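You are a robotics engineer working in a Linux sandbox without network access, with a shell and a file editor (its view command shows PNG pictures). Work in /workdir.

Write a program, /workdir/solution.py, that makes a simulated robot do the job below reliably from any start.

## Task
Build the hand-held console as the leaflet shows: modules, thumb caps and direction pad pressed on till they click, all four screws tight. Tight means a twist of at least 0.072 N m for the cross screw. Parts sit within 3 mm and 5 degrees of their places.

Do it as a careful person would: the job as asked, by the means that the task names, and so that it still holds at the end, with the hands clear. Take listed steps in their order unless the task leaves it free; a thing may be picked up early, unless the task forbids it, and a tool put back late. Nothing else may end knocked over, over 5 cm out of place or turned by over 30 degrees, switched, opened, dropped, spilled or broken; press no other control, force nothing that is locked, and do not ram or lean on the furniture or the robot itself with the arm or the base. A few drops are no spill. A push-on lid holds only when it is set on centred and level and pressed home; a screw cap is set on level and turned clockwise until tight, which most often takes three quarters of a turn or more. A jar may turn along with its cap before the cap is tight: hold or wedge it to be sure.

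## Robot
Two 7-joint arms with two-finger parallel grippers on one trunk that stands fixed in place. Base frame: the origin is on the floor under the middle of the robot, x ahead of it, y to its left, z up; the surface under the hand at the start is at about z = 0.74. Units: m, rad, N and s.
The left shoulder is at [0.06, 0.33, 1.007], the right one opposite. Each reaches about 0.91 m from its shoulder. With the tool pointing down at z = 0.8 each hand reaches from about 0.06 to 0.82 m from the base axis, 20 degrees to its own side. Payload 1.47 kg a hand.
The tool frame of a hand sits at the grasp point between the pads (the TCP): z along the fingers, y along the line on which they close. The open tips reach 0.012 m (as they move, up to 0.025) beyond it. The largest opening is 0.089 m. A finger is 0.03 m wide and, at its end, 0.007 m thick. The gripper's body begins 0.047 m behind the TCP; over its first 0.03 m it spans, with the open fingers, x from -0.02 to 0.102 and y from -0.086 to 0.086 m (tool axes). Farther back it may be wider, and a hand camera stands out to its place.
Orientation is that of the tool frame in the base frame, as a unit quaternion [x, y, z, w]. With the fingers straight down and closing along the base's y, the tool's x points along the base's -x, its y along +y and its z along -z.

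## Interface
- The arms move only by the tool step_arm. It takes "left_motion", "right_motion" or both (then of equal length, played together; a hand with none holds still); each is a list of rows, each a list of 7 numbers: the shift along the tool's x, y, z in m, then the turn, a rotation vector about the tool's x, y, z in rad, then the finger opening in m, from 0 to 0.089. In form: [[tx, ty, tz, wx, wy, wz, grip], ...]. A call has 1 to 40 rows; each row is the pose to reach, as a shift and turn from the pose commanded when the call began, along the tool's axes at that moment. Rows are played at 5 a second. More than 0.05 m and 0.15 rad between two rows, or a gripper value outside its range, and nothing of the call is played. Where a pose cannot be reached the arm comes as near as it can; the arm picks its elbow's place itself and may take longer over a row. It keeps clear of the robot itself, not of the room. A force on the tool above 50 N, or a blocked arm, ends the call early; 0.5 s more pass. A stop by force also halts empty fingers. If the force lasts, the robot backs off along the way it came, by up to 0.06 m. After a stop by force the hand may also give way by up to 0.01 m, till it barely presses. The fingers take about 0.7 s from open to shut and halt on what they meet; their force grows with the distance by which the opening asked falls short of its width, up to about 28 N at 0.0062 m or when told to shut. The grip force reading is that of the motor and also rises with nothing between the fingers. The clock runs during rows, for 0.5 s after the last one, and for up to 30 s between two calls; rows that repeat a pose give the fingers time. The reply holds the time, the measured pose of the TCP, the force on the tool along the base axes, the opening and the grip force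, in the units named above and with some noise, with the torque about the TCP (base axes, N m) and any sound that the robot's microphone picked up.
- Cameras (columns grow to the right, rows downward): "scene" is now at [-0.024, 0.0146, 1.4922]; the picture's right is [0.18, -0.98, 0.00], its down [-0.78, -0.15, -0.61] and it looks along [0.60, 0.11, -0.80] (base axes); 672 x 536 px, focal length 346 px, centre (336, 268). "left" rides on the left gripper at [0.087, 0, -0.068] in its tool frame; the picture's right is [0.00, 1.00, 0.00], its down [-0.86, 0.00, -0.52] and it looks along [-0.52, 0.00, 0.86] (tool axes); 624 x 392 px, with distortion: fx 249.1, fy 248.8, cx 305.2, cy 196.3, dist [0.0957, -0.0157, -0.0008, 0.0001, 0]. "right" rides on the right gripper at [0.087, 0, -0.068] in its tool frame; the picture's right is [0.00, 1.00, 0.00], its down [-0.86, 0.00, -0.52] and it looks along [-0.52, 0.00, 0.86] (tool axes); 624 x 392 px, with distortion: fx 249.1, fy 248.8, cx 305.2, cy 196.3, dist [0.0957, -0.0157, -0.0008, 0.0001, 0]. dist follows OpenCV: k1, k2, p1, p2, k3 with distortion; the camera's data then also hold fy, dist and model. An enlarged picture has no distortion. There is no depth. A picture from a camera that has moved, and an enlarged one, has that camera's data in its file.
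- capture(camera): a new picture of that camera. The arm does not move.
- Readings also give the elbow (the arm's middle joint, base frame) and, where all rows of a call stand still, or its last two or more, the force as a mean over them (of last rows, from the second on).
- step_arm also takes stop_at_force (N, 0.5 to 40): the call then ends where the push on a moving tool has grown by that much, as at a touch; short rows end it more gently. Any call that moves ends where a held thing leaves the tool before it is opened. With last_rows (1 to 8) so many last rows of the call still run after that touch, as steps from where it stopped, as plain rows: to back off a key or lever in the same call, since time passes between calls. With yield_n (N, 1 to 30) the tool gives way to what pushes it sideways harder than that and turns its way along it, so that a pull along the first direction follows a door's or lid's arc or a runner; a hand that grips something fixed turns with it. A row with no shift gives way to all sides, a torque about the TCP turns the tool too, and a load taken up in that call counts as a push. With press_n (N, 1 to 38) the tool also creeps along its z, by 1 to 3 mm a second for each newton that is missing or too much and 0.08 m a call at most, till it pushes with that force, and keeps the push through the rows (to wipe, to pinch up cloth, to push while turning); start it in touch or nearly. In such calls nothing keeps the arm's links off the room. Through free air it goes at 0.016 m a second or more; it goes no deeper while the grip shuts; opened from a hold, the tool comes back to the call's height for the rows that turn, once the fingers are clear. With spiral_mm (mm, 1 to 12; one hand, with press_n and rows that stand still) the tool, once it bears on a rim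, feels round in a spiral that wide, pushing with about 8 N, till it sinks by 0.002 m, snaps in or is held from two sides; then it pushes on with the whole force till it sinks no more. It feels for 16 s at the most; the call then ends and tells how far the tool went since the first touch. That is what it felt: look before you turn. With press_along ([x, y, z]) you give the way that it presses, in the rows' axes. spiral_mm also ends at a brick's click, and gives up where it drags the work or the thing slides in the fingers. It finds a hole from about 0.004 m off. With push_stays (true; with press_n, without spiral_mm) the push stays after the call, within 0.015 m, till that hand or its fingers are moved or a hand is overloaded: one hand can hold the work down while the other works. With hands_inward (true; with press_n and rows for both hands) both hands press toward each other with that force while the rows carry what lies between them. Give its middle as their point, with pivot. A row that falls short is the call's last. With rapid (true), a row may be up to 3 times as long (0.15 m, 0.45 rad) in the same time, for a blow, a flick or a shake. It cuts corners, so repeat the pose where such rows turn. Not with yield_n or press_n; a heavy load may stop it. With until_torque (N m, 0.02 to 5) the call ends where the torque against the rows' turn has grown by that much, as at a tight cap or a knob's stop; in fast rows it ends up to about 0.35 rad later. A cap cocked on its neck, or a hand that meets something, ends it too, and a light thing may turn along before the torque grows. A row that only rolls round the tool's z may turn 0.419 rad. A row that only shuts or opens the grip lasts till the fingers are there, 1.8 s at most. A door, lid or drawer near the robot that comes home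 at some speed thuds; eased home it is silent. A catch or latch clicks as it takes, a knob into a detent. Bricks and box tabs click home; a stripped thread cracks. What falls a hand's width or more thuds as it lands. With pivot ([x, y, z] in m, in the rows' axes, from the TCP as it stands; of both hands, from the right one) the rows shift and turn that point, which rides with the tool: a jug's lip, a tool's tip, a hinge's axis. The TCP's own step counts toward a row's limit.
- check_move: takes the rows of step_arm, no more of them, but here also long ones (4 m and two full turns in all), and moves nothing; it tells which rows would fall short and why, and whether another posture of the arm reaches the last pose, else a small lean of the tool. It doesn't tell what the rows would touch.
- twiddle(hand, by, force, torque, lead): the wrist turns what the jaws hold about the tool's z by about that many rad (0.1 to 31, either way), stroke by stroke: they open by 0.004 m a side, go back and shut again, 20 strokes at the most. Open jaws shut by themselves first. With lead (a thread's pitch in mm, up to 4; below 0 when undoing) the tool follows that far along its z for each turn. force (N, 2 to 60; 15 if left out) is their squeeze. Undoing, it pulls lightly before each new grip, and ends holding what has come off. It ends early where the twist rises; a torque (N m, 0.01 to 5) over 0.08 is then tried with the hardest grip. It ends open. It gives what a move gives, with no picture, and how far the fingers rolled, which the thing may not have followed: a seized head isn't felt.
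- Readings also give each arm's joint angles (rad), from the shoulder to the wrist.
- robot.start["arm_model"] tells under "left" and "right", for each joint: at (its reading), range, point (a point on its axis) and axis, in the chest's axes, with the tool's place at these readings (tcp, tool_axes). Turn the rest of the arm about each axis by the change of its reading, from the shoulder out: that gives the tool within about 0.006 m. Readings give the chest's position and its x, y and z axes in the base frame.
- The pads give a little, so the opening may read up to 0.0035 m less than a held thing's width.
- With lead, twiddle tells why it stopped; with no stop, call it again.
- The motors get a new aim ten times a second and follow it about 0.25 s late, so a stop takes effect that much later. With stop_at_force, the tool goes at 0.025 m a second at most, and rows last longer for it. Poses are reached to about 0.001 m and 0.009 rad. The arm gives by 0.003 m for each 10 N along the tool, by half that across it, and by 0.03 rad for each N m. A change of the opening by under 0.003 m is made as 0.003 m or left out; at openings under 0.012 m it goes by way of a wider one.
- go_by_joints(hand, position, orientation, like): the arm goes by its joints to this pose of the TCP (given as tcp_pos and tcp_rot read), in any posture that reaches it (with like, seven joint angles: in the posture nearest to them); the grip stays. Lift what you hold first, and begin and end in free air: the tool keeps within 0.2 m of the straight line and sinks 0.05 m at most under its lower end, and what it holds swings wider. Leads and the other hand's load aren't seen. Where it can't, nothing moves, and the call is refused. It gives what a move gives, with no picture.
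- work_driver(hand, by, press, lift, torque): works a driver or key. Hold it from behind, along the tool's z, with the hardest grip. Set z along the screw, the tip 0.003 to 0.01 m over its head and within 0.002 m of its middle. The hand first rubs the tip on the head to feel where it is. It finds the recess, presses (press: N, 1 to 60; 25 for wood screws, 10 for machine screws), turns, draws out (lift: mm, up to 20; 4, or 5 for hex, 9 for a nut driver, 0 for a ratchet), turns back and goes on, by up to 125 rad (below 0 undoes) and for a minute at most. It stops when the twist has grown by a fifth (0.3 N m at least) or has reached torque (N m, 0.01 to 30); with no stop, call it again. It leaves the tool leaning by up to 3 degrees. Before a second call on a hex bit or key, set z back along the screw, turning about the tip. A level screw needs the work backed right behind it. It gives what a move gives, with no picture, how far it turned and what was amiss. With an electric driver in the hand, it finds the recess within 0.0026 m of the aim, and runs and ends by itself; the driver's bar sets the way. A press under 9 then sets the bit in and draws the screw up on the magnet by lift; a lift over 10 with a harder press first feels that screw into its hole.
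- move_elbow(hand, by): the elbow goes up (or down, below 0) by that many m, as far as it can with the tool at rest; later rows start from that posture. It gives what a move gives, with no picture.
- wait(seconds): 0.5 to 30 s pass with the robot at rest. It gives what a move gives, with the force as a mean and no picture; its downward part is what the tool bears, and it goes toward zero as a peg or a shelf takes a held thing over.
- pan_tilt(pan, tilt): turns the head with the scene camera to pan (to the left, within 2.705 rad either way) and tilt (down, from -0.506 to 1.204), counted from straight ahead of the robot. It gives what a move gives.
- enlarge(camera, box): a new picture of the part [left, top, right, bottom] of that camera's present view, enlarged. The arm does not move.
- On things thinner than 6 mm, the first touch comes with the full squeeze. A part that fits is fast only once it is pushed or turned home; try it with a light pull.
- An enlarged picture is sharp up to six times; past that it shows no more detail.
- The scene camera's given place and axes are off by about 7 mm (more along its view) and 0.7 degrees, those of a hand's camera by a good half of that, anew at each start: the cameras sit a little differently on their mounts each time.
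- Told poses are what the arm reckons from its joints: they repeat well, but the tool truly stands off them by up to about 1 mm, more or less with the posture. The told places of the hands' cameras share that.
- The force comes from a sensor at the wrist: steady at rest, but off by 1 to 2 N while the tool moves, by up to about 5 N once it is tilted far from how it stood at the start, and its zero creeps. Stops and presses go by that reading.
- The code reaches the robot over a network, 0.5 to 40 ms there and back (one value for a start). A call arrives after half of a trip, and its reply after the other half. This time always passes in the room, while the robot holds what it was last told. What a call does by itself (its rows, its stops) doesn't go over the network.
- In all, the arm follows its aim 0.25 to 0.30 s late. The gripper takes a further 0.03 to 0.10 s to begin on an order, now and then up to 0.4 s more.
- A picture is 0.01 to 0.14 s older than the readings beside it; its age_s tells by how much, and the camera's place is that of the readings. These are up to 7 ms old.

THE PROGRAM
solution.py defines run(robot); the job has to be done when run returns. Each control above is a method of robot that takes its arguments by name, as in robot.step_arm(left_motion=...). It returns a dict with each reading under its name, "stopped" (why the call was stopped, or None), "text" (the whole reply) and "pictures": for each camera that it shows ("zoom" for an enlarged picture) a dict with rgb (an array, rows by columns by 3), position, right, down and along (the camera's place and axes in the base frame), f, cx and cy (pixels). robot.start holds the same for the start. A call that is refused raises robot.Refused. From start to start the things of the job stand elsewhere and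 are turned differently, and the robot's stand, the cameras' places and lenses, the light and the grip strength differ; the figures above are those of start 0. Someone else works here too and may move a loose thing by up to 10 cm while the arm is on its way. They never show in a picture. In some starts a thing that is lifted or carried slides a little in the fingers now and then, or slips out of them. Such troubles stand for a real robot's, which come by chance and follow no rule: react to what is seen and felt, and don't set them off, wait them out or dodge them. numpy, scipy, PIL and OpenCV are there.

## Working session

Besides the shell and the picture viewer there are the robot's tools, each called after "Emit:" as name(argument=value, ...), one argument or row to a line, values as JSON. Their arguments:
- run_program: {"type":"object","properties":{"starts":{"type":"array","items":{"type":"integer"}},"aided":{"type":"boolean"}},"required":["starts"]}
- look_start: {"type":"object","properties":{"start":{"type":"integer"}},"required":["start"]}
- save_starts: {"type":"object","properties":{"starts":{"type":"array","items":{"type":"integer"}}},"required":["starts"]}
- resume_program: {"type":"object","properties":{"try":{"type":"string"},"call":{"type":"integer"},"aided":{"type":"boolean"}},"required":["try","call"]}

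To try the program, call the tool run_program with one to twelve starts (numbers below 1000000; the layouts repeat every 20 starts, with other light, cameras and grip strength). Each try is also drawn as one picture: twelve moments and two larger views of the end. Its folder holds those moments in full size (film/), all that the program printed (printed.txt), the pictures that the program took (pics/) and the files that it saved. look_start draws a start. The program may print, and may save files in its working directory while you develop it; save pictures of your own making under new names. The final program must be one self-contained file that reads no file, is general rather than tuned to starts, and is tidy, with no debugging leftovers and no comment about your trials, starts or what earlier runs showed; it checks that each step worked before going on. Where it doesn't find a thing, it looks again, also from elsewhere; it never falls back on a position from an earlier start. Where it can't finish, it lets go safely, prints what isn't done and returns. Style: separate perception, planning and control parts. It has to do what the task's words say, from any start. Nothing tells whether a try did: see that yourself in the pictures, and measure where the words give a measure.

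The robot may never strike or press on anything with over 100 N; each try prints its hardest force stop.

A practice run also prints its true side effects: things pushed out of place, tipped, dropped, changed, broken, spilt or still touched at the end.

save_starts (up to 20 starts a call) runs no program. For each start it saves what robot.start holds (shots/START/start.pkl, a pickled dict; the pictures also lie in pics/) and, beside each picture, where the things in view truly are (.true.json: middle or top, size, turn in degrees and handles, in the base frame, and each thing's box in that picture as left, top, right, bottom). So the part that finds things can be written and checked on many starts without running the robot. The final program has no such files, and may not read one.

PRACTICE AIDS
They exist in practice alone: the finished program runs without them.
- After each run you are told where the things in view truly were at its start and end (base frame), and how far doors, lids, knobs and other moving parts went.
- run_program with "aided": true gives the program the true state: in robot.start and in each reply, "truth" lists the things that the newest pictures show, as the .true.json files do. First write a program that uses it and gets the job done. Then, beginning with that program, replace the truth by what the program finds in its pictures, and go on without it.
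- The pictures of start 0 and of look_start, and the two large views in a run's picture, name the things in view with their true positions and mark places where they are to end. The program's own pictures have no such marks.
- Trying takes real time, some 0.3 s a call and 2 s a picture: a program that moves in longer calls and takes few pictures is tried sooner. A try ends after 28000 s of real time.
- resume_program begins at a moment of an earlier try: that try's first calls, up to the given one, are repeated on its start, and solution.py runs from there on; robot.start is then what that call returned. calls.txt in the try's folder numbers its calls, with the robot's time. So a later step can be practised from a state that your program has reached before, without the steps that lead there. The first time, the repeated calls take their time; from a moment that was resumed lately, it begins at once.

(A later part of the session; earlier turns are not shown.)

```bash
cd /workdir && cat src/d_survey.py
```

```text
# ======================================================================== perception: finding things

BENCH_LOW, BENCH_HIGH = (0.18, -0.56), (0.98, 0.74)
STEEL_CLARITY = 0.7
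LEVEL, ASKEW = 0.01, 0.25
BANDS = {BATTERY: -26 * MM, LYING_DRIVER: 12 * MM}


def tinted(colours, tint):
    """Which colours, given as shares of the bench's colour, go with a part's tint."""
    red, green, blue = np.moveaxis(colours, -1, 0)
    brightest, dimmest = colours.max(axis=-1), colours.min(axis=-1)
    grey = brightest < 1.22 * dimmest
    return {
        "pale": grey & (blue < 0.985 * green) & (green > 0.8),
        "green": (green > 1.18 * red) & (green > 1.08 * blue),
        "teal": (green > 1.18 * red) & (blue > 1.18 * red) & (green > 0.9 * blue),
        "blue": (blue > 1.2 * red) & (blue > 1.12 * green),
        "red": (red > 1.3 * green) & (green < 1.16 * blue),
        "orange": (red > 1.2 * green) & (green > 1.08 * blue),
        "yellow": (red > 1.25 * blue) & (green > 1.2 * blue) & (red < 1.25 * green),
        "dark": (brightest < 1.3 * dimmest) & (green < 0.86),
        "metal": grey,
    }[tint]


def tint_share(shape, pose, views, bench_colours):
    """The share of the part's top, or of its coloured band, that shows the colour expected of it."""
    steps = np.linspace(-0.42, 0.42, 9)
    spots = np.array([(x, y, 0) for x in steps for y in steps]) * shape.size
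    if shape in BANDS:
        spots[:, 0] = BANDS[shape] + 0.005 * spots[:, 0] / shape.size[0]
    x, y, hx, hy, _, top, is_round = shape.solids.T
    away = np.abs(spots[:, None, :2] - np.c_[x, y])
    over = np.where(is_round > 0, np.linalg.norm(away, axis=2) < 0.9 * hx, (away < np.c_[hx, hy]).all(axis=2))
    spots[:, 2] = (over * top).max(axis=1)
    shares = []
    for view, bench in zip(views, bench_colours):
        pixels = view.project(apply(pose, spots[over.any(axis=1)]))[0]
        pixels = pixels[view.inside(pixels) & ~view.masked(pixels)]
        if len(pixels):
            shares.append(tinted(view.sample(pixels[:, None])[:, 0] / bench, shape.tint))
    return float(np.concatenate(shares).mean()) if shares else 0.0


def bench_colour(view):
    """The commonest colour among the plain, nearly grey parts of a picture."""
    pixels = view.image[::6, ::6].reshape(-1, 3)
    grey = pixels[(pixels.max(axis=1) < 1.25 * pixels.min(axis=1)) & (pixels[:, 1] > 0.75 * np.median(pixels[:, 1]))]
    return np.median(grey if len(grey) else pixels, axis=0)


def rate(shape, result, views):
    """How much a fit looks like the part, from 0 to 1."""
    colour = tint_share(shape, result.pose, views, [bench_colour(view) for view in views])
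    return result.quality * float(np.clip(0.3 + colour / 0.5, 0, 1))


def yaws_for(shape, step):
    if shape.period == 0:
        return np.zeros(1)
    return np.linspace(0, shape.period, int(np.ceil(shape.period * shape.radius / (1.5 * step))), endpoint=False)


def leaning_of(shape, astray=False):
    """How far from level the part may lie."""
    return ASKEW if shape is BOARD or (astray and not isinstance(shape, Lying)) else LEVEL


def recognise(shape, views, low, high, bases, step, leaning):
    """Fits of the part with its middle between two corners, each with its rating, the best first."""
    if shape is LYING_SCREW:
        rated = [entry for base in bases for entry in recognise_screw(views, low, high, base)]
    else:
        turns = () if leaning == LEVEL else (turn_x,) if shape is BOARD else (turn_x, turn_y)
        tilts = [np.eye(4)] + [shift(z=-0.004) @ turn(side * 0.28) for turn in turns for side in (-1, 1)]
        places = [entry for base in bases for entry in search(shape, views, low, high, base, step, yaws_for(shape, step))]
        fits = [settle_fit(shape, place @ tilt, views, 2 * step, leaning)
                for _, place in sorted(places, key=lambda entry: -entry[0])[:12] for tilt in tilts]
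        rated = [(rate(shape, result, views), result) for result in fits]
    return sorted(rated, key=lambda entry: -entry[0])


def spots(plan, allowed, count):
    """Places of a screw's size that are full of detail and plain all round, each with a mark, the best first."""
    detail = np.linalg.norm(plan.image - cv2.GaussianBlur(plan.image, (0, 0), 0.5 * MM / plan.step + 1.1), axis=2)
    busy = np.clip((detail - 3 * np.median(detail[plan.valid])) / 6, 0, 1)
    inner, smooth = (cv2.GaussianBlur(busy, (0, 0), spread * MM / plan.step) for spread in (2.5, 1.5))
    radius = 10 * MM / plan.step + 1.7
    ring = [np.roll(smooth, np.round(radius * np.array([np.sin(a), np.cos(a)])).astype(int), (0, 1))
            for a in np.arange(20) * np.pi / 10]
    in_sight = cv2.distanceTransform(np.pad(plan.valid, 1).astype(np.uint8), cv2.DIST_L2, 3)[1:-1, 1:-1] > radius + 1
    mark = (inner - 0.6 * np.sort(ring, axis=0)[-2] - np.mean(ring, axis=0)) * allowed * in_sight
    peaks = (mark == cv2.dilate(mark, np.ones((int(0.012 / plan.step),) * 2, np.uint8))) & (mark > 0.1)
    return [(float(mark[peaks][k]), plan.points[peaks][k]) for k in np.argsort(-mark[peaks])[:count]]


def recognise_screw(views, low, high, base):
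    """Rated fits of a screw. Steel has the bench's colour, so it is first picked out as a small busy spot."""
    plan = Plan(views, low - 0.014, high + 0.014, base + 4 * MM, 0.3 * MM)
    rated = []
    for mark, point in spots(plan, True, 2) if plan.valid.any() else []:
        starts = search(LYING_SCREW, views, point[:2] - 4.5 * MM, point[:2] + 4.5 * MM, base, 0.2 * MM,
                        np.arange(48) * np.pi / 24, 4)
        fits = [settle_fit(LYING_SCREW, start, views, 0.5 * MM) for _, start in starts]
        rated += [(rate(LYING_SCREW, result, views) * min(1.0, mark / 0.35) ** 2, result) for result in fits]
    return rated


def settle_fit(shape, pose, views, doubt, leaning=LEVEL, blockers=()):
    """Fits a part that lies about `doubt` from the given pose."""
    rise = 0.006 if leaning > 0.05 else 0.0012
    swing = 1e-4 if shape.period == 0 else 2 * doubt / shape.radius
    spread = [2 * doubt, 2 * doubt, rise, leaning, leaning, swing]
    pixel = min(np.linalg.norm(view.eye - pose[:3, 3]) / view.focal for view in views)
    last = max(0.4 * MM, 1.5 * pixel)
    reaches = np.geomspace(max(doubt, last) * (2 if leaning > 0.05 else 1), last, 6 if leaning > 0.05 else 4)
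    if not isinstance(shape, Lying):
        return fit(shape, pose, views, spread, reaches, blockers)
    spread = [rise, 2 * doubt, 2 * doubt, min(swing, 0.2), 0.01, 1e-4]
    result = max((fit(shape.body, pose @ shift(x * MM, y * MM) @ shape.own, views, spread, reaches, blockers)
                  for x, y in ((0, 0), (0.5, 0), (-0.5, 0), (0, 0.5), (0, -0.5))), key=lambda r: r.quality)
    middle, axis = result.pose[:3, 3], result.pose[:3, 2]
    result.pose = flat(middle[0], middle[1], middle[2] - shape.own[2, 3], np.arctan2(axis[1], axis[0]))
    result.quality /= STEEL_CLARITY if shape is LYING_SCREW else 1
    return result


def track(shape, pose, views, doubt, blockers=(), rises=(0.0,)):
    """Fits a level part whose place is known to within `doubt` and whose turn is about known."""
    step = max(0.4 * MM, doubt / 12)
    swing = 0 if shape.period == 0 else min(0.3, doubt / shape.radius)
    yaws = yaw_of(pose) + np.linspace(-swing, swing, 2 * int(swing * shape.radius / (2 * step)) + 1)
    found = [entry for rise in rises
             for entry in search(shape, views, pose[:2, 3] - doubt, pose[:2, 3] + doubt, pose[2, 3] + rise, step, yaws, 2)]
    starts = [pose] + [start for _, start in sorted(found, key=lambda entry: -entry[0])[:3]]
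    fits = [settle_fit(shape, start, views, 2 * step, blockers=blockers) for start in starts]
    return max(fits, key=lambda result: result.quality)


def best_turn(shape, pose, views, doubt, leaning):
    """The best fit among the turns at which the part looks nearly the same, with its rating."""
    count = 1 if shape.period < 6 else 4 if shape is PROCESSOR else 2
    fits = [settle_fit(shape, pose @ turn_z(2 * np.pi * k / count), views, doubt, leaning) for k in range(count)]
    return max(((rate(shape, result, views), result) for result in fits), key=lambda entry: entry[0])


def held_fit(shape, hold, tool, views):
    """Fits a part that is held about as `hold` says; it may have slid or swung between the pads.

    A screw is too small to show how far off it is, so it is taken to lie as deep in the fingers as before.
    """
    shape, own = shape.body, shape.own
    swing = 1e-4 if shape.period == 0 else 0.05
    pads = shift(z=0.02)
    nudges = [shift(x * MM, y * MM) for x, y in ((0, 0), (1.2, 0), (-1.2, 0), (0, 0.8), (0, -0.8))]
    slides = [shift(x * MM, 0, z * MM) @ pads @ turn_y(pitch) @ inverse(pads)
              for x in (0, 3, -3, 6, -6) for z in (0, 3) for pitch in (0, 0.1, -0.1)]
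    best = None
    for moves, depth, lean in ((nudges, 0.4 * MM, 0.03), (slides, 1.5 * MM, 0.06)):
        result = max((fit(shape, tool @ move @ hold @ own, views, [0.002, 0.002, depth, lean, lean, swing],
                          np.array([2.5, 1.5, 0.8, 0.5, 0.3]) * MM) for move in moves), key=lambda r: r.quality)
        best = result if best is None or result.quality > best.quality + 0.08 else best
        if best.quality > 0.72:
            break
    if shape is SCREW:
        sight = unit(best.pose[:3, 3] - views[0].eye)
        best.pose[:3, 3] -= sight * (tool[:3, 2] @ (best.pose - tool @ hold @ own)[:3, 3]) / (tool[:3, 2] @ sight)
    best.pose = best.pose @ inverse(own)
    return best


def seated_fit(shape, seat, views, blockers, slack):
    """Fits a part that ought to be in its seat, or up to `slack` over it; a screw may stand a little askew there."""
    leaning, swing = 0.08 if shape is SCREW else 0.03, 1e-4 if shape.period == 0 else 0.05
    starts = ([shift(z=z) for z in np.arange(0, slack, 1.5 * MM)]
              + [shift(x * MM, y * MM) for x, y in ((1.5, 0), (-1.5, 0), (0, 1.5), (0, -1.5))])
    return max((fit(shape, seat @ start, views, [0.003, 0.003, 0.001, leaning, leaning, swing],
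                    np.array([2, 1.2, 0.7, 0.4]) * MM, blockers) for start in starts), key=lambda result: result.quality)


def tip_contrast(pose, views):
    """How much darker the screwdriver's black tip looks than the steel behind it, from -1 to 1."""
    contrasts = []
    for view in views:
        facing = spun(pose, view.eye - pose[:3, 3])
        pixels = view.project(apply(facing, np.array([[(2.8 * np.cos(a), 2.8 * np.sin(a), z) for a in (-0.7, 0, 0.7)]
                                                      for z in (-93, -90.5, -85, -81)]) * MM))[0]
        if view.inside(pixels).all():
            black, steel = view.sample(pixels).max(axis=2).reshape(2, -1).mean(axis=1)
            contrasts.append((steel - black) / (steel + black))
    return float(np.mean(contrasts)) if contrasts else 0.0


def blade_fit(pose, views, doubt, swinging):
    """Fits the screwdriver by its blade, seen from behind. It is either shifted, or swung about its handle."""
    pivot = shift(z=0.07)
    play = doubt + 1.5 * MM
    spread = [play, play, 0.3 * MM] + [play / 0.17 if swinging else 0.002] * 2 + [1e-4]
    starts = [pose @ (pivot @ turn_y(-x / 0.17) @ turn_x(y / 0.17) @ inverse(pivot) if swinging else shift(x, y))
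              for x in np.arange(-doubt, doubt + 1e-6, 1.5 * MM) for y in (0, -2.5 * MM, 2.5 * MM)]
    fits = [fit(BLADE, start, views, spread, np.array([1.5, 1, 0.6, 0.4]) * MM) for start in starts]
    tip = shift(z=DRIVER_TIP)
    return max(fits, key=lambda result: result.quality + 2 * tip_contrast(result.pose, views)
               - 20 * np.linalg.norm((result.pose @ tip - pose @ tip)[:3, 3]))


def bounds(shape, pose, margin):
    """The corners of a box round the part."""
    signs = np.array(list(itertools.product((-0.5, 0.5), (-0.5, 0.5), (0, 1))))
    return apply(pose, signs * (shape.size + [2 * margin, 2 * margin, 0]))


def square_round(pose, reach):
    return pose[:3, 3] + reach * np.array([(1, 1, 0), (1, -1, 0), (-1, 1, 0), (-1, -1, 0)])


class Clutter:
    """What lies round a part, from close pictures: sharp edges and colours that are not its own."""

    def __init__(self, views, shape, pose, height):
        reach = shape.radius + 0.03
        self.plan = plan = Plan(views, pose[:2, 3] - reach, pose[:2, 3] + reach, height + 0.004, 0.5 * MM)
        detail = np.linalg.norm(plan.image - cv2.GaussianBlur(plan.image, (0, 0), 1.5), axis=2)
        colours = plan.image / np.median([bench_colour(view) for view in views], axis=0)
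        seen = cv2.erode(plan.valid.astype(np.uint8), disc(9)) > 0
        busy = (detail > max(5.0, 4.5 * np.median(detail[seen]))) | (colours.max(axis=2) > 1.3 * colours.min(axis=2))
        busy &= seen & ~plan.covered_by(shape, pose, 2.5 * MM)
        self.busy = cv2.morphologyEx(busy.astype(np.uint8), cv2.MORPH_CLOSE, disc(9))

    def share(self, points):
        return float(self.busy[self.plan.cells(points)].mean())


class Found:
    """A loose part where it was seen, with what lies round it."""

    def __init__(self, shape, pose, clutter=None):
        self.shape, self.pose, self.clutter = shape, pose, clutter


class Survey:
    """The bench from above: where it is bare, where the leaflet stands and where parts may lie."""

    def __init__(self, views, height, low=BENCH_LOW, high=BENCH_HIGH, step=1.2 * MM):
        self.views, self.height = views, height
        self.plan = plan = Plan(views, low, high, height + 0.004, step)
        xx, yy, _ = plan.tensor()
        edge = np.sqrt(xx + yy)
        colours = plan.image / np.median([bench_colour(view) for view in views], axis=0)
        odd = (colours.max(axis=2) > 1.2 * colours.min(axis=2)) | (colours[..., 1] < 0.66)
        busy = (edge > max(3.2, 5 * np.median(edge[plan.valid]))) | odd | ~plan.valid
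        busy = cv2.morphologyEx(busy.astype(np.uint8), cv2.MORPH_CLOSE, disc(0.009 / step))
        _, labels, stats, _ = cv2.connectedComponentsWithStats(1 - busy, connectivity=4)
        self.bare = labels == 1 + np.argmax(stats[1:, cv2.CC_STAT_AREA]) if len(stats) > 1 else labels < 0
        self.colours = colours

    def leaflet(self):
        found = search(LEAFLET, self.views, (0.68, -0.25), (0.96, 0.4), self.height, 2 * MM,
                       np.radians(np.arange(-4, 4.1, 0.5)), 1)
        return found[0][1] if found and found[0][0] > 0.25 else None

    def front_edge(self):
        middle = np.abs(self.plan.points[:, 0, 1]) < 0.2
        return float(self.plan.points[0, np.argmax(self.bare[middle].mean(axis=0) > 0.5), 0])

    def covered_by(self, shape, pose, margin):
        return self.plan.covered_by(shape, pose, margin)

    def apartness(self, shape, pose):
        """The share of bare bench in a band round the part."""
        band = self.covered_by(shape, pose, 11 * MM) & ~self.covered_by(shape, pose, 6 * MM)
        return float(self.bare[band].mean()) if band.any() else 0.0

    def room(self, without=(), with_parts=(), margin=6 * MM):
        """For each cell the distance to the nearest thing, leaving some parts out and adding others."""
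        bare = self.bare.copy()
        for shape, pose in without:
            bare |= self.covered_by(shape, pose, margin)
        for shape, pose in with_parts:
            bare &= ~self.covered_by(shape, pose, 0)
        return cv2.distanceTransform(bare.astype(np.uint8), cv2.DIST_L2, 5) * self.plan.step

    def windows(self, shape, allowed):
        """Boxes in which the part's middle may lie."""
        step = self.plan.step
        narrow = shape.size[:2].min()
        filled = cv2.erode((~self.bare & self.plan.valid).astype(np.uint8), disc(0.55 * narrow / step)) > 0
        tint = (tinted(self.colours, shape.tint) & ~self.bare).astype(np.float32)
        around = int(2 * shape.radius * (1 if shape in BANDS else 0.5) / step) | 1
        share = cv2.blur(tint, (around, around))
        likely = filled & allowed & (share > (0.02 if shape in BANDS else 0.12))
        if shape is LYING_DRIVER:
            likely = allowed & (cv2.morphologyEx(tint, cv2.MORPH_OPEN, disc(0.013 / step)) > 0)
        _, _, stats, _ = cv2.connectedComponentsWithStats(likely.astype(np.uint8))
        boxes = [(self.plan.low + step * (s[:2] - 5), self.plan.low + step * (s[:2] + s[2:4] + 5)) for s in stats[1:]]
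        return [b for b in boxes if np.prod(b[1] - b[0]) < max(0.012, 12 * shape.size[0] * shape.size[1])]

    def specks(self, allowed):
        """Small grey spots full of edges, as a screw is, the likeliest first."""
        step = self.plan.step
        coloured = (self.colours.max(axis=2) > 1.25 * self.colours.min(axis=2)) & self.plan.valid
        dark = cv2.blur(self.colours[..., 1], (7, 7)) < 0.74
        grey = cv2.dilate((coloured | dark).astype(np.uint8), disc(0.009 / step)) == 0
        return [(mark, flat(*point[:2], self.height, 0)) for mark, point in spots(self.plan, allowed & grey, 8)]

    def candidates(self, shape, allowed):
        """Poses at which the part seems to lie, each with its rating, the best first."""
        if shape is LYING_SCREW:
            return self.specks(allowed)
        step = float(np.clip(shape.radius / 45, 0.8 * MM, 2.5 * MM))
        rated = []
        for low, high in self.windows(shape, allowed):
            views = [view for view in self.views if view.inside(view.project(
                np.array([(x, y, self.height) for x in np.linspace(low[0], high[0], 3) + [-shape.radius, 0, shape.radius]
                          for y in np.linspace(low[1], high[1], 3) + [-shape.radius, 0, shape.radius]]))[0]).any()]
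            if views:
                rated += recognise(shape, views, low, high, self.height + shape.rests, step, leaning_of(shape))
        kept = []
        for rating, result in sorted(rated, key=lambda entry: -entry[0]):
            if rating > 0.25 and all(apart(result.pose, pose) > 0.4 * shape.size[:2].min() for _, pose in kept):
                kept.append((rating * min(1.0, 0.55 + 0.6 * self.apartness(shape, result.pose)), result.pose))
        return sorted(kept, key=lambda entry: -entry[0])
```

```bash
cd /workdir && sed -n 1,260p src/e_planning.py
```

```text
# ======================================================================== planning: arms and grips

DOWN = np.diag([1.0, -1.0, -1.0, 1.0])
CAMERA_LEAN = np.arctan2(0.5175, 0.8557)
CAMERA = shift(0.087, 0, -0.068) @ turn_y(-CAMERA_LEAN) @ turn_z(np.pi / 2)
WIDE_OPEN, RELEASE = 0.089, 6.5 * MM
SHOULDER_RADIUS, POST_ROOM = 0.165, 0.225
BENCH = 0.74
ABOVE_ALL = BENCH + 0.066
BODY = np.array([(x, y, z) for x in (-0.025, 0.105) for y in (-0.086, 0, 0.086) for z in (-0.047, -0.08)]
                + [(0.125, y, z) for y in (-0.05, 0.05) for z in (-0.06, -0.12)]
                + [(0.056 * np.cos(a), 0.056 * np.sin(a), z) for a in np.arange(12) * np.pi / 6
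                   for z in (-0.077, -0.12, -0.18, -0.24, -0.3)])


def finger_points(width):
    """Points on the outside of both fingers, in the tool frame."""
    half, tip = width / 2, finger_reach(width)
    ends = [(x, y, 0.0 if abs(x) < 0.014 else -0.002) for x in np.linspace(-0.015, 0.015, 11) for y in (0, 0.0035, 0.007)]
    backs = [(x, 0.0145, z) for x in np.linspace(-0.0095, 0.0095, 5) for z in (-0.009, -0.02)]
    return np.array([(x, side * (half + y), tip + z) for x, y, z in ends + backs for side in (-1, 1)])


def corners_of(shape):
    return np.array(list(itertools.product((-0.5, 0.5), (-0.5, 0.5), (0, 1)))) * shape.size


def equivalents(shape, pose, steps=12):
    """The poses in which the part looks the same."""
    period = shape.period or 2 * np.pi / steps
    return [pose @ turn_z(k * period) for k in range(int(round(2 * np.pi / period)))]


class Kinematics:
    """One arm's joints, from the model that the robot gives."""

    def __init__(self, model, chest):
        self.axes = unit(model["axis"]) @ chest[:3, :3].T
        self.points = apply(chest, model["point"])
        self.at = np.array(model["at"])
        self.low, self.high = np.array(model["range"]).T
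        self.tool = chest @ frame(Rotation.from_matrix(np.array(model["tool_axes"]).T).as_matrix(), model["tcp"])
        self.shoulder = self.points[0]
        self.posts = np.array([self.shoulder, self.shoulder * [1, -1, 1], self.shoulder * [-1, 0, 1]])[:, :2]
        self.barred = []

    def forward(self, joints):
        """The tool's pose, and a point on each joint's axis with that axis."""
        rot, pos = np.eye(3), np.zeros(3)
        points, axes = np.empty((7, 3)), np.empty((7, 3))
        for k, (point, axis, angle) in enumerate(zip(self.points, self.axes, joints - self.at)):
            points[k], axes[k] = rot @ point + pos, rot @ axis
            rot = rot @ rotation(axis, angle)
            pos = points[k] - rot @ point
        return frame(rot, pos) @ self.tool, points, axes

    def seed(self, pose):
        wrist = pose[:3, 3] - 0.247 * pose[:3, 2] - self.shoulder
        joints = np.array([np.sign(self.axes[0, 2]) * np.arctan2(wrist[1], wrist[0]), 0.3, 0, 1.5, 0, 1.3, 0])
        tool, _, axes = self.forward(joints)
        rest = tool[:3, :3].T @ pose[:3, :3]
        joints[6] = np.arctan2(rest[1, 0] - rest[0, 1], rest[0, 0] + rest[1, 1]) * np.sign(axes[6] @ tool[:3, 2])
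        return joints

    def solve(self, pose, seed=None):
        """Joint angles for the pose, with the elbow up; None where there are none."""
        if np.linalg.norm(pose[:3, 3] - 0.2 * pose[:3, 2] - self.shoulder) > 0.79:
            return None
        joints = self.seed(pose) if seed is None else np.array(seed, float)
        for _ in range(50):
            tool, points, axes = self.forward(joints)
            miss = np.r_[pose[:3, 3] - tool[:3, 3], 0.3 * Rotation.from_matrix(pose[:3, :3] @ tool[:3, :3].T).as_rotvec(),
                         -0.004 * joints[2]]
            jacobian = np.vstack([np.cross(axes, tool[:3, 3] - points).T, 0.3 * axes.T, 0.004 * np.eye(7)[2]])
            change = np.linalg.solve(jacobian.T @ jacobian + 1e-5 * np.eye(7), jacobian.T @ miss)
            joints = wrap(joints + change * min(1.0, 0.4 / max(np.abs(change).max(), 1e-9)))
            joints[3] = np.clip(joints[3] % (2 * np.pi), 0.45, 3.3) if joints[3] < -2 else max(joints[3], 0.45)
            if np.abs(change).max() < 1e-3:
                break
        within = np.all((joints > self.low + 0.03) & (joints < self.high - 0.03))
        return joints if within and np.linalg.norm(miss[:6]) < 1 * MM else None

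    def strain(self, pose):
        """How awkward the pose is for the arm; infinite where it should not be tried."""
        joints = self.solve(pose)
        if joints is None:
            return np.inf
        room = np.minimum(joints - self.low, self.high - joints)
        points = self.forward(joints)[1]
        wrist = np.r_[points[[4, 6]], apply(pose, [(0, 0, -0.07)])]
        off_posts = np.linalg.norm(wrist[:, None, :2] - self.posts, axis=2).min()
        if joints[3] < 0.6 or room.min() < 0.1 or points[3:6, 2].min() < BENCH + 0.13 or off_posts < POST_ROOM:
            return np.inf
        refusals = sum(apart(pose, other) < 0.12 and pose[:3, 2] @ other[:3, 2] > 0.85 for other in self.barred)
        return float(3 * np.clip(0.5 - room, 0, None).sum() + 3 * max(0.0, 1.0 - joints[3])
                     + 2 * max(0.0, 0.35 - abs(joints[5])) + 0.1 * abs(joints[6]) + 0.1 * abs(joints[4])
                     + 30 * max(0.0, POST_ROOM + 0.05 - off_posts) + 3 * refusals)

    def route(self, start, goal, depth=3):
        """Postures between which joint motion keeps the tool near the straight line."""
        middle = self.forward((start + goal) / 2)[0]
        straight = (self.forward(start)[0][:3, 3] + self.forward(goal)[0][:3, 3]) / 2
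        away = middle[:3, 3] - straight
        if depth and (np.linalg.norm(away) > 0.06 or away[2] < -0.008):
            via = self.solve(frame(middle[:3, :3], straight), (start + goal) / 2)
            if via is not None:
                return self.route(start, via, depth - 1) + self.route(via, goal, depth - 1)
        return [goal]


class Room:
    """What the hands have to keep off: the bench and the leaflet at its back."""

    def __init__(self):
        self.foot, self.half_width = flat(0.78, 0.1, BENCH, 0), 2.0

    def gaps(self, points):
        """How far the points are in front of the leaflet's face, or beside it."""
        local = apply(inverse(self.foot @ turn_y(LEAFLET_LEAN)), points)
        return np.maximum(-local[..., 0], np.abs(local[..., 1]) - self.half_width)

    def gap(self, points):
        return float(self.gaps(points).min())

    def crowding(self, tool, width):
        """By how much the gripper at this pose comes nearer to the leaflet than it should; infinite on the bench."""
        body = apply(tool, BODY)
        if body[:, 2].min() < BENCH + 0.031:
            return np.inf
        return max(0.0, 0.008 - self.gap(body), 0.003 - self.gap(apply(tool, finger_points(width))))

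    def admits(self, tool, width):
        return self.crowding(tool, width) == 0


class Grip:
    """A way to take a part: where the finger tips are in the part's frame, and how far apart.

    At a yaw of zero the fingers close along the part's y. A lean turns the tool about that line, a roll across it.
    `edge` is how far from the middle of the fingers' ends the part is taken, `axle` the height of a lying round part.
    In a `bearing` grip the fingers' ends are set on the part.
    """

    def __init__(self, x, y, tips, yaw, width, play=12, edge=0, lean=0.0, roll=0.0, axle=None, risk=0.0, bearing=False):
        self.tips, self.width, self.bearing = tips * MM, width * MM, bearing
        self.opening = min(WIDE_OPEN, self.width + play * MM)
        self.slant = float(np.hypot(lean, roll))
        self.cost = risk + 2 * self.slant
        tool = (flat(x * MM, y * MM, 0, yaw) @ DOWN @ turn_y(lean) @ turn_x(roll)
                @ shift(-edge * MM, 0, -finger_reach(self.width)))
        lack = self.tips - apply(tool, np.r_[finger_points(self.width), finger_points(self.opening)])[:, 2].min()
        aside = 0.0 if axle is None else (axle * MM - lack) * np.tan(roll)
        self.tool = shift(z=lack) @ turn_z(yaw) @ shift(y=aside) @ turn_z(-yaw) @ tool

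    def footprint(self):
        """Points of the part's frame that the fingers sweep or lean over, with a margin."""
        ys = np.linspace(self.width / 2, self.opening / 2 + 0.0095, 12)
        return apply(self.tool, [(x, side * y, finger_reach(self.width) - back) for x in np.linspace(-0.017, 0.017, 24)
                                 for y in ys for side in (-1, 1) for back in (0, 0, 0.012)])


def either_way(x, y, tips, yaw, width, play=12, leans=(0,), rolls=(0,), edge=9):
    """A grip with the camera on one side or the other. A leaning one takes the part near the lower finger corner."""
    return [Grip(x, y, tips, yaw + turn, width, play, -edge * np.sign(lean), lean, roll)
            for turn in (0, np.pi) for lean in leans for roll in rolls]


def looking_at(point, distance, yaw, slant=0.0):
    """The tool's pose at which the camera has the point a little above the middle of its picture.

    Without a slant the camera is right over the point; with one it stands off to the tool's x.
    """
    rot = turn_z(yaw) @ DOWN @ turn_y(CAMERA_LEAN - 0.17 - slant)
    sight = (rot @ CAMERA)[:3, :3] @ [0, -np.sin(0.17), np.cos(0.17)]
    return frame(rot[:3, :3], np.asarray(point) - distance * sight - rot[:3, :3] @ CAMERA[:3, 3])


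def spread_out(poses, count):
    """Some of the poses, as differently turned as can be."""
    turns = Rotation.from_matrix([pose[:3, :3] for pose in poses])
    axes = np.array([pose[:3, 2] for pose in poses])
    nearest, chosen = np.full(len(poses), np.inf), [0]
    while len(chosen) < min(count, len(poses)):
        last = chosen[-1]
        other = (turns * turns[last].inv()).magnitude() + np.linalg.norm(axes - axes[last], axis=1)
        nearest = np.minimum(nearest, other)
        chosen.append(int(np.argmax(nearest)))
    return [poses[k] for k in chosen]


def free_places(survey, room, size, margin, yaws):
    """Level poses at which a thing of this size stands on bare bench, with the room left round each."""
    places = np.stack(np.meshgrid(np.arange(0.28, 0.68, 0.008), np.arange(-0.3, 0.45, 0.008)), axis=-1).reshape(-1, 2)
    radius = min(size[1] / 2, 0.014)
    xs, ys = (np.linspace(radius - s / 2, s / 2 - radius, int(s / 0.012) + 1) for s in size[:2])
    spots = np.array([(x, y, 0) for x in xs for y in ys])
    for yaw in yaws:
        spare = room[survey.plan.cells(places[:, None] + apply(turn_z(yaw), spots)[:, :2])].min(axis=1) - radius
        yield yaw, places[spare > margin], spare[spare > margin]


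def relay_places(survey, shape, pose, shoulders):
    """Free places for a part that both hands reach, the best first."""
    room = survey.room(without=[(shape, pose)])
    found = []
    for yaw, places, spare in free_places(survey, room, shape.size, 0.012, np.radians(np.arange(0, 180, 30))):
        reach = np.linalg.norm(places[:, None] - np.array(shoulders)[:, :2], axis=2)
        cost = (10 * np.clip(np.maximum(reach - 0.58, 0.36 - reach), 0, None).sum(axis=1)
                + 30 * np.clip(0.045 - spare, 0, None) + 0.5 * np.linalg.norm(places - pose[:2, 3], axis=1)
                + 20 * np.clip(survey.front_edge() + 0.06 + shape.radius / 2 - places[:, 0], 0, None))
        if len(places):
            found += [(cost.min(), flat(*places[np.argmin(cost)], survey.height, yaw + turn)) for turn in (0, np.pi)]
    return sorted(found, key=lambda entry: entry[0])


def work_spot(survey, seen_at, shoulders):
    """Where the back shell is best built on: within reach of the nearer hand for sure, and of both if possible."""
    room = survey.room(without=[(BACK, seen_at)])
    near, far = sorted(shoulders, key=lambda shoulder: np.linalg.norm(shoulder - seen_at[:3, 3]))
    best = np.inf, seen_at
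    here = [(yaw_of(seen_at), seen_at[None, :2, 3], np.array([0.03]))]
    options = free_places(survey, room, BACK.size, 0.012, yaw_of(seen_at) + np.radians(np.arange(-90, 90, 10)))
    for moved, (yaw, places, spare) in enumerate(itertools.chain(here, options)):
        if not len(places):
            continue
        corners, ends = (places[:, None] + apply(turn_z(yaw), points)[:, :2]
                         for points in (corners_of(BACK)[::2], [(-0.086, 0, 0), (0.086, 0, 0)]))
        first, second = np.linalg.norm(corners - near[:2], axis=2), np.linalg.norm(ends - far[:2], axis=2)
        cost = (40 * np.clip(np.maximum(first - 0.68, 0.29 - first), 0, None).max(axis=1)
                + np.clip(15 * np.maximum(second - 0.65, 0.33 - second).max(axis=1), 0, 0.9) + 0.5 * second.max(axis=1)
                + 20 * np.clip(survey.front_edge() + 0.05 - corners[..., 0].min(axis=1), 0, None)
                + 30 * np.clip(0.032 - spare, 0, None) + 0.05 * abs(wrap(yaw - yaw_of(seen_at))) + 0.1 * bool(moved))
        if cost.min() < best[0]:
            best = cost.min(), flat(*places[np.argmin(cost)], seen_at[2, 3], yaw)
    return best[1]

# ======================================================================== planning: the steps of the leaflet

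QUARTER = np.pi / 2
LEANS = (0, 0.3, -0.3, 0.6, -0.6)


class Step:
    """One part and its seat in the console.

    `guide` is the fitted part that the seat belongs to, `entry` the height over the seat at which the part
    first meets it, and `slack` the height up to which a part that has come to rest counts as gone in. A part that
    clicks home has a `crown`, the point on its top where it may be pressed, and the `forces` that it takes while
    it is held. A `snug` one has to be felt into its sockets.
    """

    def __init__(self, shape, seat, guide, grips, entry, slack=2.0, crown=None, forces=(), snug=False):
        self.shape, self.seat, self.guide, self.grips = shape, shift(*np.array(seat) * MM), guide, grips
        self.entry, self.slack, self.forces, self.snug = entry * MM, slack * MM, forces, snug
        self.crown = None if crown is None else np.array(crown) * MM

    def seats(self):
        """The poses in the console that the part may be brought to."""
```

```bash
cd /workdir && sed -n 260,500p src/e_planning.py
```

```text
        """The poses in the console that the part may be brought to."""
        return [seat @ inverse(self.shape.own) for seat in equivalents(self.shape.body, self.seat, 24)]


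def two_ways(tips, along_y, along_x, **slants):
    return either_way(0, 0, tips, 0, along_y, **slants) + either_way(0, 0, tips, QUARTER, along_x, **slants)


def screw_grips(leans, turns=(0,), skews=(0,)):
    """Grips on a lying screw's head, near a finger corner. Fingers that come askew turn the screw as they close."""
    grips = []
    for turn, skew, lean in itertools.product(turns, skews, leans):
        tips, edge = (-0.2, 3 / np.tan(2 * lean) - 14.5 * np.sign(lean)) if lean else (0.9, -11.5)
        grips += [Grip(0, 0, tips, turn + skew, 9, 10 - 16 * abs(roll) + 4 * abs(skew), edge, lean, roll, 4.7, 2 * abs(skew))
                  for roll in ((0,) if skew else (0, 0.12, -0.12))]
    return grips


BY_THE_FINS = [Grip(0, 0, 7.6, yaw, 20, bearing=True) for yaw in (0, np.pi)]
INNER_STEPS = [
    *(Step(SPEAKER, (x, -31, 3), BACK, [Grip(0, 0, 3.8, 0, 28)], 4) for x in (-57.5, 57.5)),
    Step(BATTERY, (0, 7, 3), BACK, two_ways(3.8, 36, 60), 4),
    Step(BOARD, (0, 4, 13), BACK, either_way(86, -16, 15, QUARTER, 28.6), 7),
    Step(AMPLIFIER, (33.15, 4, 15.8), BOARD, either_way(-7.5, 0, 2.5, 0, 34), 6, 3.5, (0, 0, 14.4), (17, 21), True),
    Step(PROCESSOR, (-23.75, 4, 15.8), BOARD, BY_THE_FINS, 6, 3.5, (0, 0, 14.6), (18, 26, 34), True),
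    Step(SCREEN, (0, 4, 31.5), BOARD, either_way(0, 0, 1, 0, 58), 5),
    Step(FRONT, (0, 0, 14), BACK, either_way(0, -39, 21.5, 0, 32, 16), 26, 4.5),
]
SCREW_STEPS = [Step(LYING_SCREW, (x, y, 48.2), FRONT, screw_grips([0]), 3.3, 1.3) for x, y in SCREW_HOLES]
OUTER_STEPS = [
    Step(PAD, (-86, -12, 35.3), FRONT, [Grip(0, 0, 9, 0, 27)], 7, 3.5, (0, 0, 14), (10, 19)),
    *(Step(CAP, (x, 23, 36), FRONT, [Grip(0, 0, 10.5, 0, 19)], 9, 4, (0, 0, 15), (6, 11)) for x in (-86, 86)),
]
LOOSE_GRIPS = {
    BACK: either_way(0, -53.5, 4.5, 0, 3, 20) + either_way(0, 53.5, 4.5, 0, 3, 14),
    SPEAKER: [Grip(0, 0, 1.5, 0, 28, edge=-9 * np.sign(lean), lean=lean) for lean in LEANS],
    BATTERY: two_ways(1.5, 36, 60, leans=LEANS),
    BOARD: [grip for yaw in (QUARTER, QUARTER - 0.7, QUARTER + 0.7)
            for grip in either_way(86, -16, 15, yaw, 28.6, leans=LEANS, edge=4)],
    AMPLIFIER: two_ways(1.5, 34, 24, leans=LEANS),
    PROCESSOR: two_ways(1.5, 40, 40, leans=LEANS),
    SCREEN: either_way(0, 0, 1, 0, 58, leans=LEANS, edge=13),
    FRONT: either_way(0, -39, 12, 0, 32, 16, leans=LEANS) + either_way(0, 43, 12, 0, 24, 16, leans=LEANS),
    PAD: [Grip(0, 0, 6, 0, 27, edge=-9 * np.sign(lean), lean=lean) for lean in LEANS],
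    CAP: [Grip(0, 0, 6, 0, 19, edge=-9 * np.sign(lean), lean=lean) for lean in LEANS],
    LYING_SCREW: screw_grips(LEANS + (0.8, -0.8), (0, np.pi), (0, 0.45, -0.45, 0.85, -0.85)),
    LYING_DRIVER: [Grip(15, 0, 2 - 3 * abs(roll), 0, 27, 12 - 10 * abs(roll), roll=roll, axle=12.3)
                   for roll in (0, 0.15, -0.15, 0.27, -0.27, 0.38, -0.38)],
}
PLATE = 42 * MM
FROM_BEHIND = shift(z=74.5 * MM) @ turn_x(np.pi)
HANDLE_WIDTH, SHANK_WIDTH = 32 * MM, 6 * MM


def tip_of(load):
    """The held screwdriver's tip in the tool frame."""
    return apply(load.hold @ LYING_DRIVER.own, (0, 0, DRIVER_TIP))


class Console:
    """Where the console stands and what has been fitted so far."""

    def __init__(self):
        self.pose = None
        self.fitted = []

    def blockers(self, but=None):
        return [(shape.solids, self.pose @ seat) for shape, seat in self.fitted if shape is not but]

    def seat_of(self, part):
        return next(seat for shape, seat in self.fitted if shape is part)

    def pose_of(self, part):
        return self.pose @ self.seat_of(part)

    def gap(self, points):
        """How far the points are from the console and from all that stands out of it."""
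        outline = np.array([box(0, 0, 0.24, 0.11, 0, 0.051)])
        return np.inf if self.pose is None else clearance(points, outline, self.pose)

    def beneath(self, pose, margin=0.0):
        """Whether the console stands under this place, or within the margin of it."""
        return self.gap([(*pose[:2, 3], BENCH + 0.025)]) < margin

    def holds(self, part, pose):
        """Whether such a part has been fitted about there."""
        return any(shape is part.body and apart(self.pose @ seat, pose) < 0.012 for shape, seat in self.fitted)

    def remove(self, step):
        self.fitted = [(shape, seat) for shape, seat in self.fitted if not np.allclose(seat, step.seat)]

    def top_shell(self):
        return FRONT if any(shape is FRONT for shape, _ in self.fitted) else BACK

    def correct(self, part, seen_at):
        self.pose = seen_at @ inverse(self.seat_of(part))


class Way:
    """A way to move a part: by which hand and grip, from which of its like poses, to where and at what cost."""

    def __init__(self, cost=np.inf, hand=None, grip=None, start=None, goal=None):
        self.cost, self.hand, self.grip, self.start, self.goal = cost, hand, grip, start, goal


def cheapest(ways):
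    return min(ways, key=lambda way: way.cost, default=Way())


class Planner:
    """Chooses hands, grips and places to look from."""

    def __init__(self, hands, room, console):
        self.hands, self.room, self.console = hands, room, console
        self.failed_grasps = []

    def viewpoint(self, point, distance, hands):
        """A hand and a pose from which its camera looks down on the point."""
        ways = []
        for hand in hands:
            outward = np.arctan2(*(point - hand.arm.shoulder)[1::-1])
            far = 3 * np.linalg.norm(point - hand.arm.shoulder) + 0.2 * hand.parked
            for turn, slant in itertools.product((0, -0.7, 0.7, -1.5, 1.5, 3), (0, -0.3, 0.3, -0.6)):
                pose = hand.raised(looking_at(point, distance, outward + turn, slant))
                if self.room.admits(pose, WIDE_OPEN):
                    ways.append(Way(hand.arm.strain(pose) + far + 2 * abs(slant) + 0.05 * abs(turn), hand, goal=pose))
                    if ways[-1].cost < far + 0.25:
                        break
        return cheapest(ways)

    def calibration_poses(self, hand, pose):
        """Poses from which the hand's camera sees a shell from many sides."""
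        poses = [hand.raised(looking_at(apply(pose, (x, 0, 0)), distance, yaw, slant))
                 for x, distance, slant in ((0, 0.2, 0), (0.04, 0.21, 0.37), (-0.04, 0.21, 0.37), (0, 0.24, -0.35))
                 for yaw in np.radians([0, 45, -45, 90, -90, 135, -135, 180])]
        poses = [p for p in poses if self.room.admits(p, WIDE_OPEN) and hand.arm.strain(p) < 1.5]
        return sorted(spread_out(poses, 7), key=lambda p: hand.arm.solve(p)[6]) if poses else []

    def first_within_reach(self, hand, poses):
        """The first of the poses that the hand can take over the things on the bench, or else the last."""
        poses = [hand.raised(pose) for pose in poses]
        return next((p for p in poses if self.room.admits(p, hand.opening) and hand.arm.strain(p) < 3), poses[-1])

    def tool_cost(self, hand, tool, grip):
        crowding = max(self.room.crowding(tool, grip.opening), 0.006 - self.console.gap(apply(tool, BODY)))
        cost = np.inf if crowding > 0.008 else hand.arm.strain(tool)
        return cost if np.isinf(cost) else 600 * crowding + max(cost, hand.arm.strain(shift(z=0.07) @ tool))

    def cramp(self, tool, opening):
        """The cost of fingers that come too near to the parts of the console."""
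        fingers = apply(tool, finger_points(opening)) + 1.5 * MM * UP
        if self.console.gap(fingers) > 2 * MM:
            return 0.0
        return 1000 * max(0.0, 2 * MM - min(clearance(fingers, *blocker) for blocker in self.console.blockers()))

    def pick_cost(self, hand, pose, grip, clutter):
        tool = pose @ grip.tool
        cost = self.tool_cost(hand, tool, grip) + grip.cost
        if np.isfinite(cost):
            cost += self.cramp(tool, grip.opening)
        if clutter is not None and pose[2, 3] + grip.tips < BENCH + 0.02:
            cost += 200 * max(0.0, clutter.share(apply(pose, grip.footprint())) - 0.004)
        alike = [apart(tool, failed) < 0.015 and abs(tool[:3, 1] @ failed[:3, 1]) > 0.9 for failed in self.failed_grasps]
        return cost + 2 * sum(alike)

    def seat_cost(self, hand, seat, grip):
        return self.tool_cost(hand, seat @ grip.tool, grip) + self.cramp(seat @ grip.tool, grip.width + RELEASE)

    def bench_cost(self, hand, place, grip):
        return self.tool_cost(hand, place @ grip.tool, grip)

    def choose(self, found, goals, grips, cost_there, hands=None):
        """The cheapest way from where the part lies to one of the goals, which come with a cost each."""
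        ways = []
        for hand, grip in itertools.product(hands or self.hands, grips):
            here = cheapest(Way(self.pick_cost(hand, pose, grip, found.clutter), start=pose)
                            for pose in equivalents(found.shape, found.pose))
            if here.cost < cheapest(ways).cost:
                there = cheapest(Way(cost + cost_there(hand, goal, grip), goal=goal) for cost, goal in goals)
                ways.append(Way(here.cost + there.cost + 0.1 * hand.parked, hand, grip, here.start, there.goal))
        return cheapest(ways)

    def to_seat(self, step, found):
        seats = [(0, self.console.pose @ seat) for seat in step.seats()]
        return self.choose(found, seats, step.grips, self.seat_cost)

    def bench_goals(self, shape, pose, survey):
        """Free places for the part that both hands reach, each with a cost."""
        places = relay_places(survey, shape, pose, [hand.arm.shoulder for hand in self.hands])
        if shape.period == 0 and places:
            return [(places[0][0], place) for place in equivalents(shape, places[0][1])]
        return places

    def to_relay(self, step, found, survey):
        """The way to a free place on the bench from which the part is easily fitted."""
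        goals = [(cost + self.to_seat(step, Found(found.shape, place)).cost, place)
                 for cost, place in self.bench_goals(found.shape, found.pose, survey)]
        return self.choose(found, [goal for goal in goals if np.isfinite(goal[0])], LOOSE_GRIPS[found.shape],
                           self.bench_cost)

    def aside(self, hand, survey):
        """Where the hand can lay down what it holds."""
        load = hand.load
        way = cheapest(Way(cost + self.bench_cost(hand, place, load.grip), goal=place)
                       for cost, place in self.bench_goals(load.shape, load.source, survey))
        return load.source if np.isinf(way.cost) else way.goal

    def upright(self, hand, point, tip):
        """The tool's pose, pointing down, that has the tip of what it holds at the point."""
        outward = np.arctan2(*(point - hand.arm.shoulder)[1::-1])
        poses = [flat(*point, outward + turn) @ DOWN @ shift(*-tip) for turn in (0, 0.8, -0.8)]
        return cheapest(Way(hand.arm.strain(pose), goal=pose) for pose in poses)

    def driving_hand(self):
        """The hand that best reaches all four screws with the screwdriver."""
        tip = apply(inverse(FROM_BEHIND), (0, 0, DRIVER_TIP))
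        points = [apply(self.console.pose @ step.seat, (0, 0, 0.03)) for step in SCREW_STEPS]
        return cheapest(Way(sum(min(50, self.upright(hand, point, tip).cost) for point in points)
                            - 2 * np.sign(hand.arm.shoulder[1]), hand) for hand in self.hands).hand

    def meeting(self, side_hand, rear_hand, beside):
        """Where the screwdriver is held for the hand that takes it by the neck and the one that takes it from behind."""
        ways = []
        toward = np.sign(rear_hand.arm.shoulder[1])
        for x, y, turn, rise, spin in itertools.product((0.4, 0.48), (-0.07, 0, 0.07), (0, 0.4, -0.4), (0.7, 1.0), (0, 0.5, -0.5)):
            pose = flat(x, y, BENCH + 0.19, toward * QUARTER + turn) @ turn_y(QUARTER - rise) @ turn_z(spin)
            cost = sum(hand.arm.strain(pose @ tool @ shift(z=-back))
                       for hand, tool in ((side_hand, beside), (rear_hand, FROM_BEHIND)) for back in (0, 0.1))
            ways.append(Way(cost + abs(spin) + abs(turn), goal=pose))
        return cheapest(ways).goal
```

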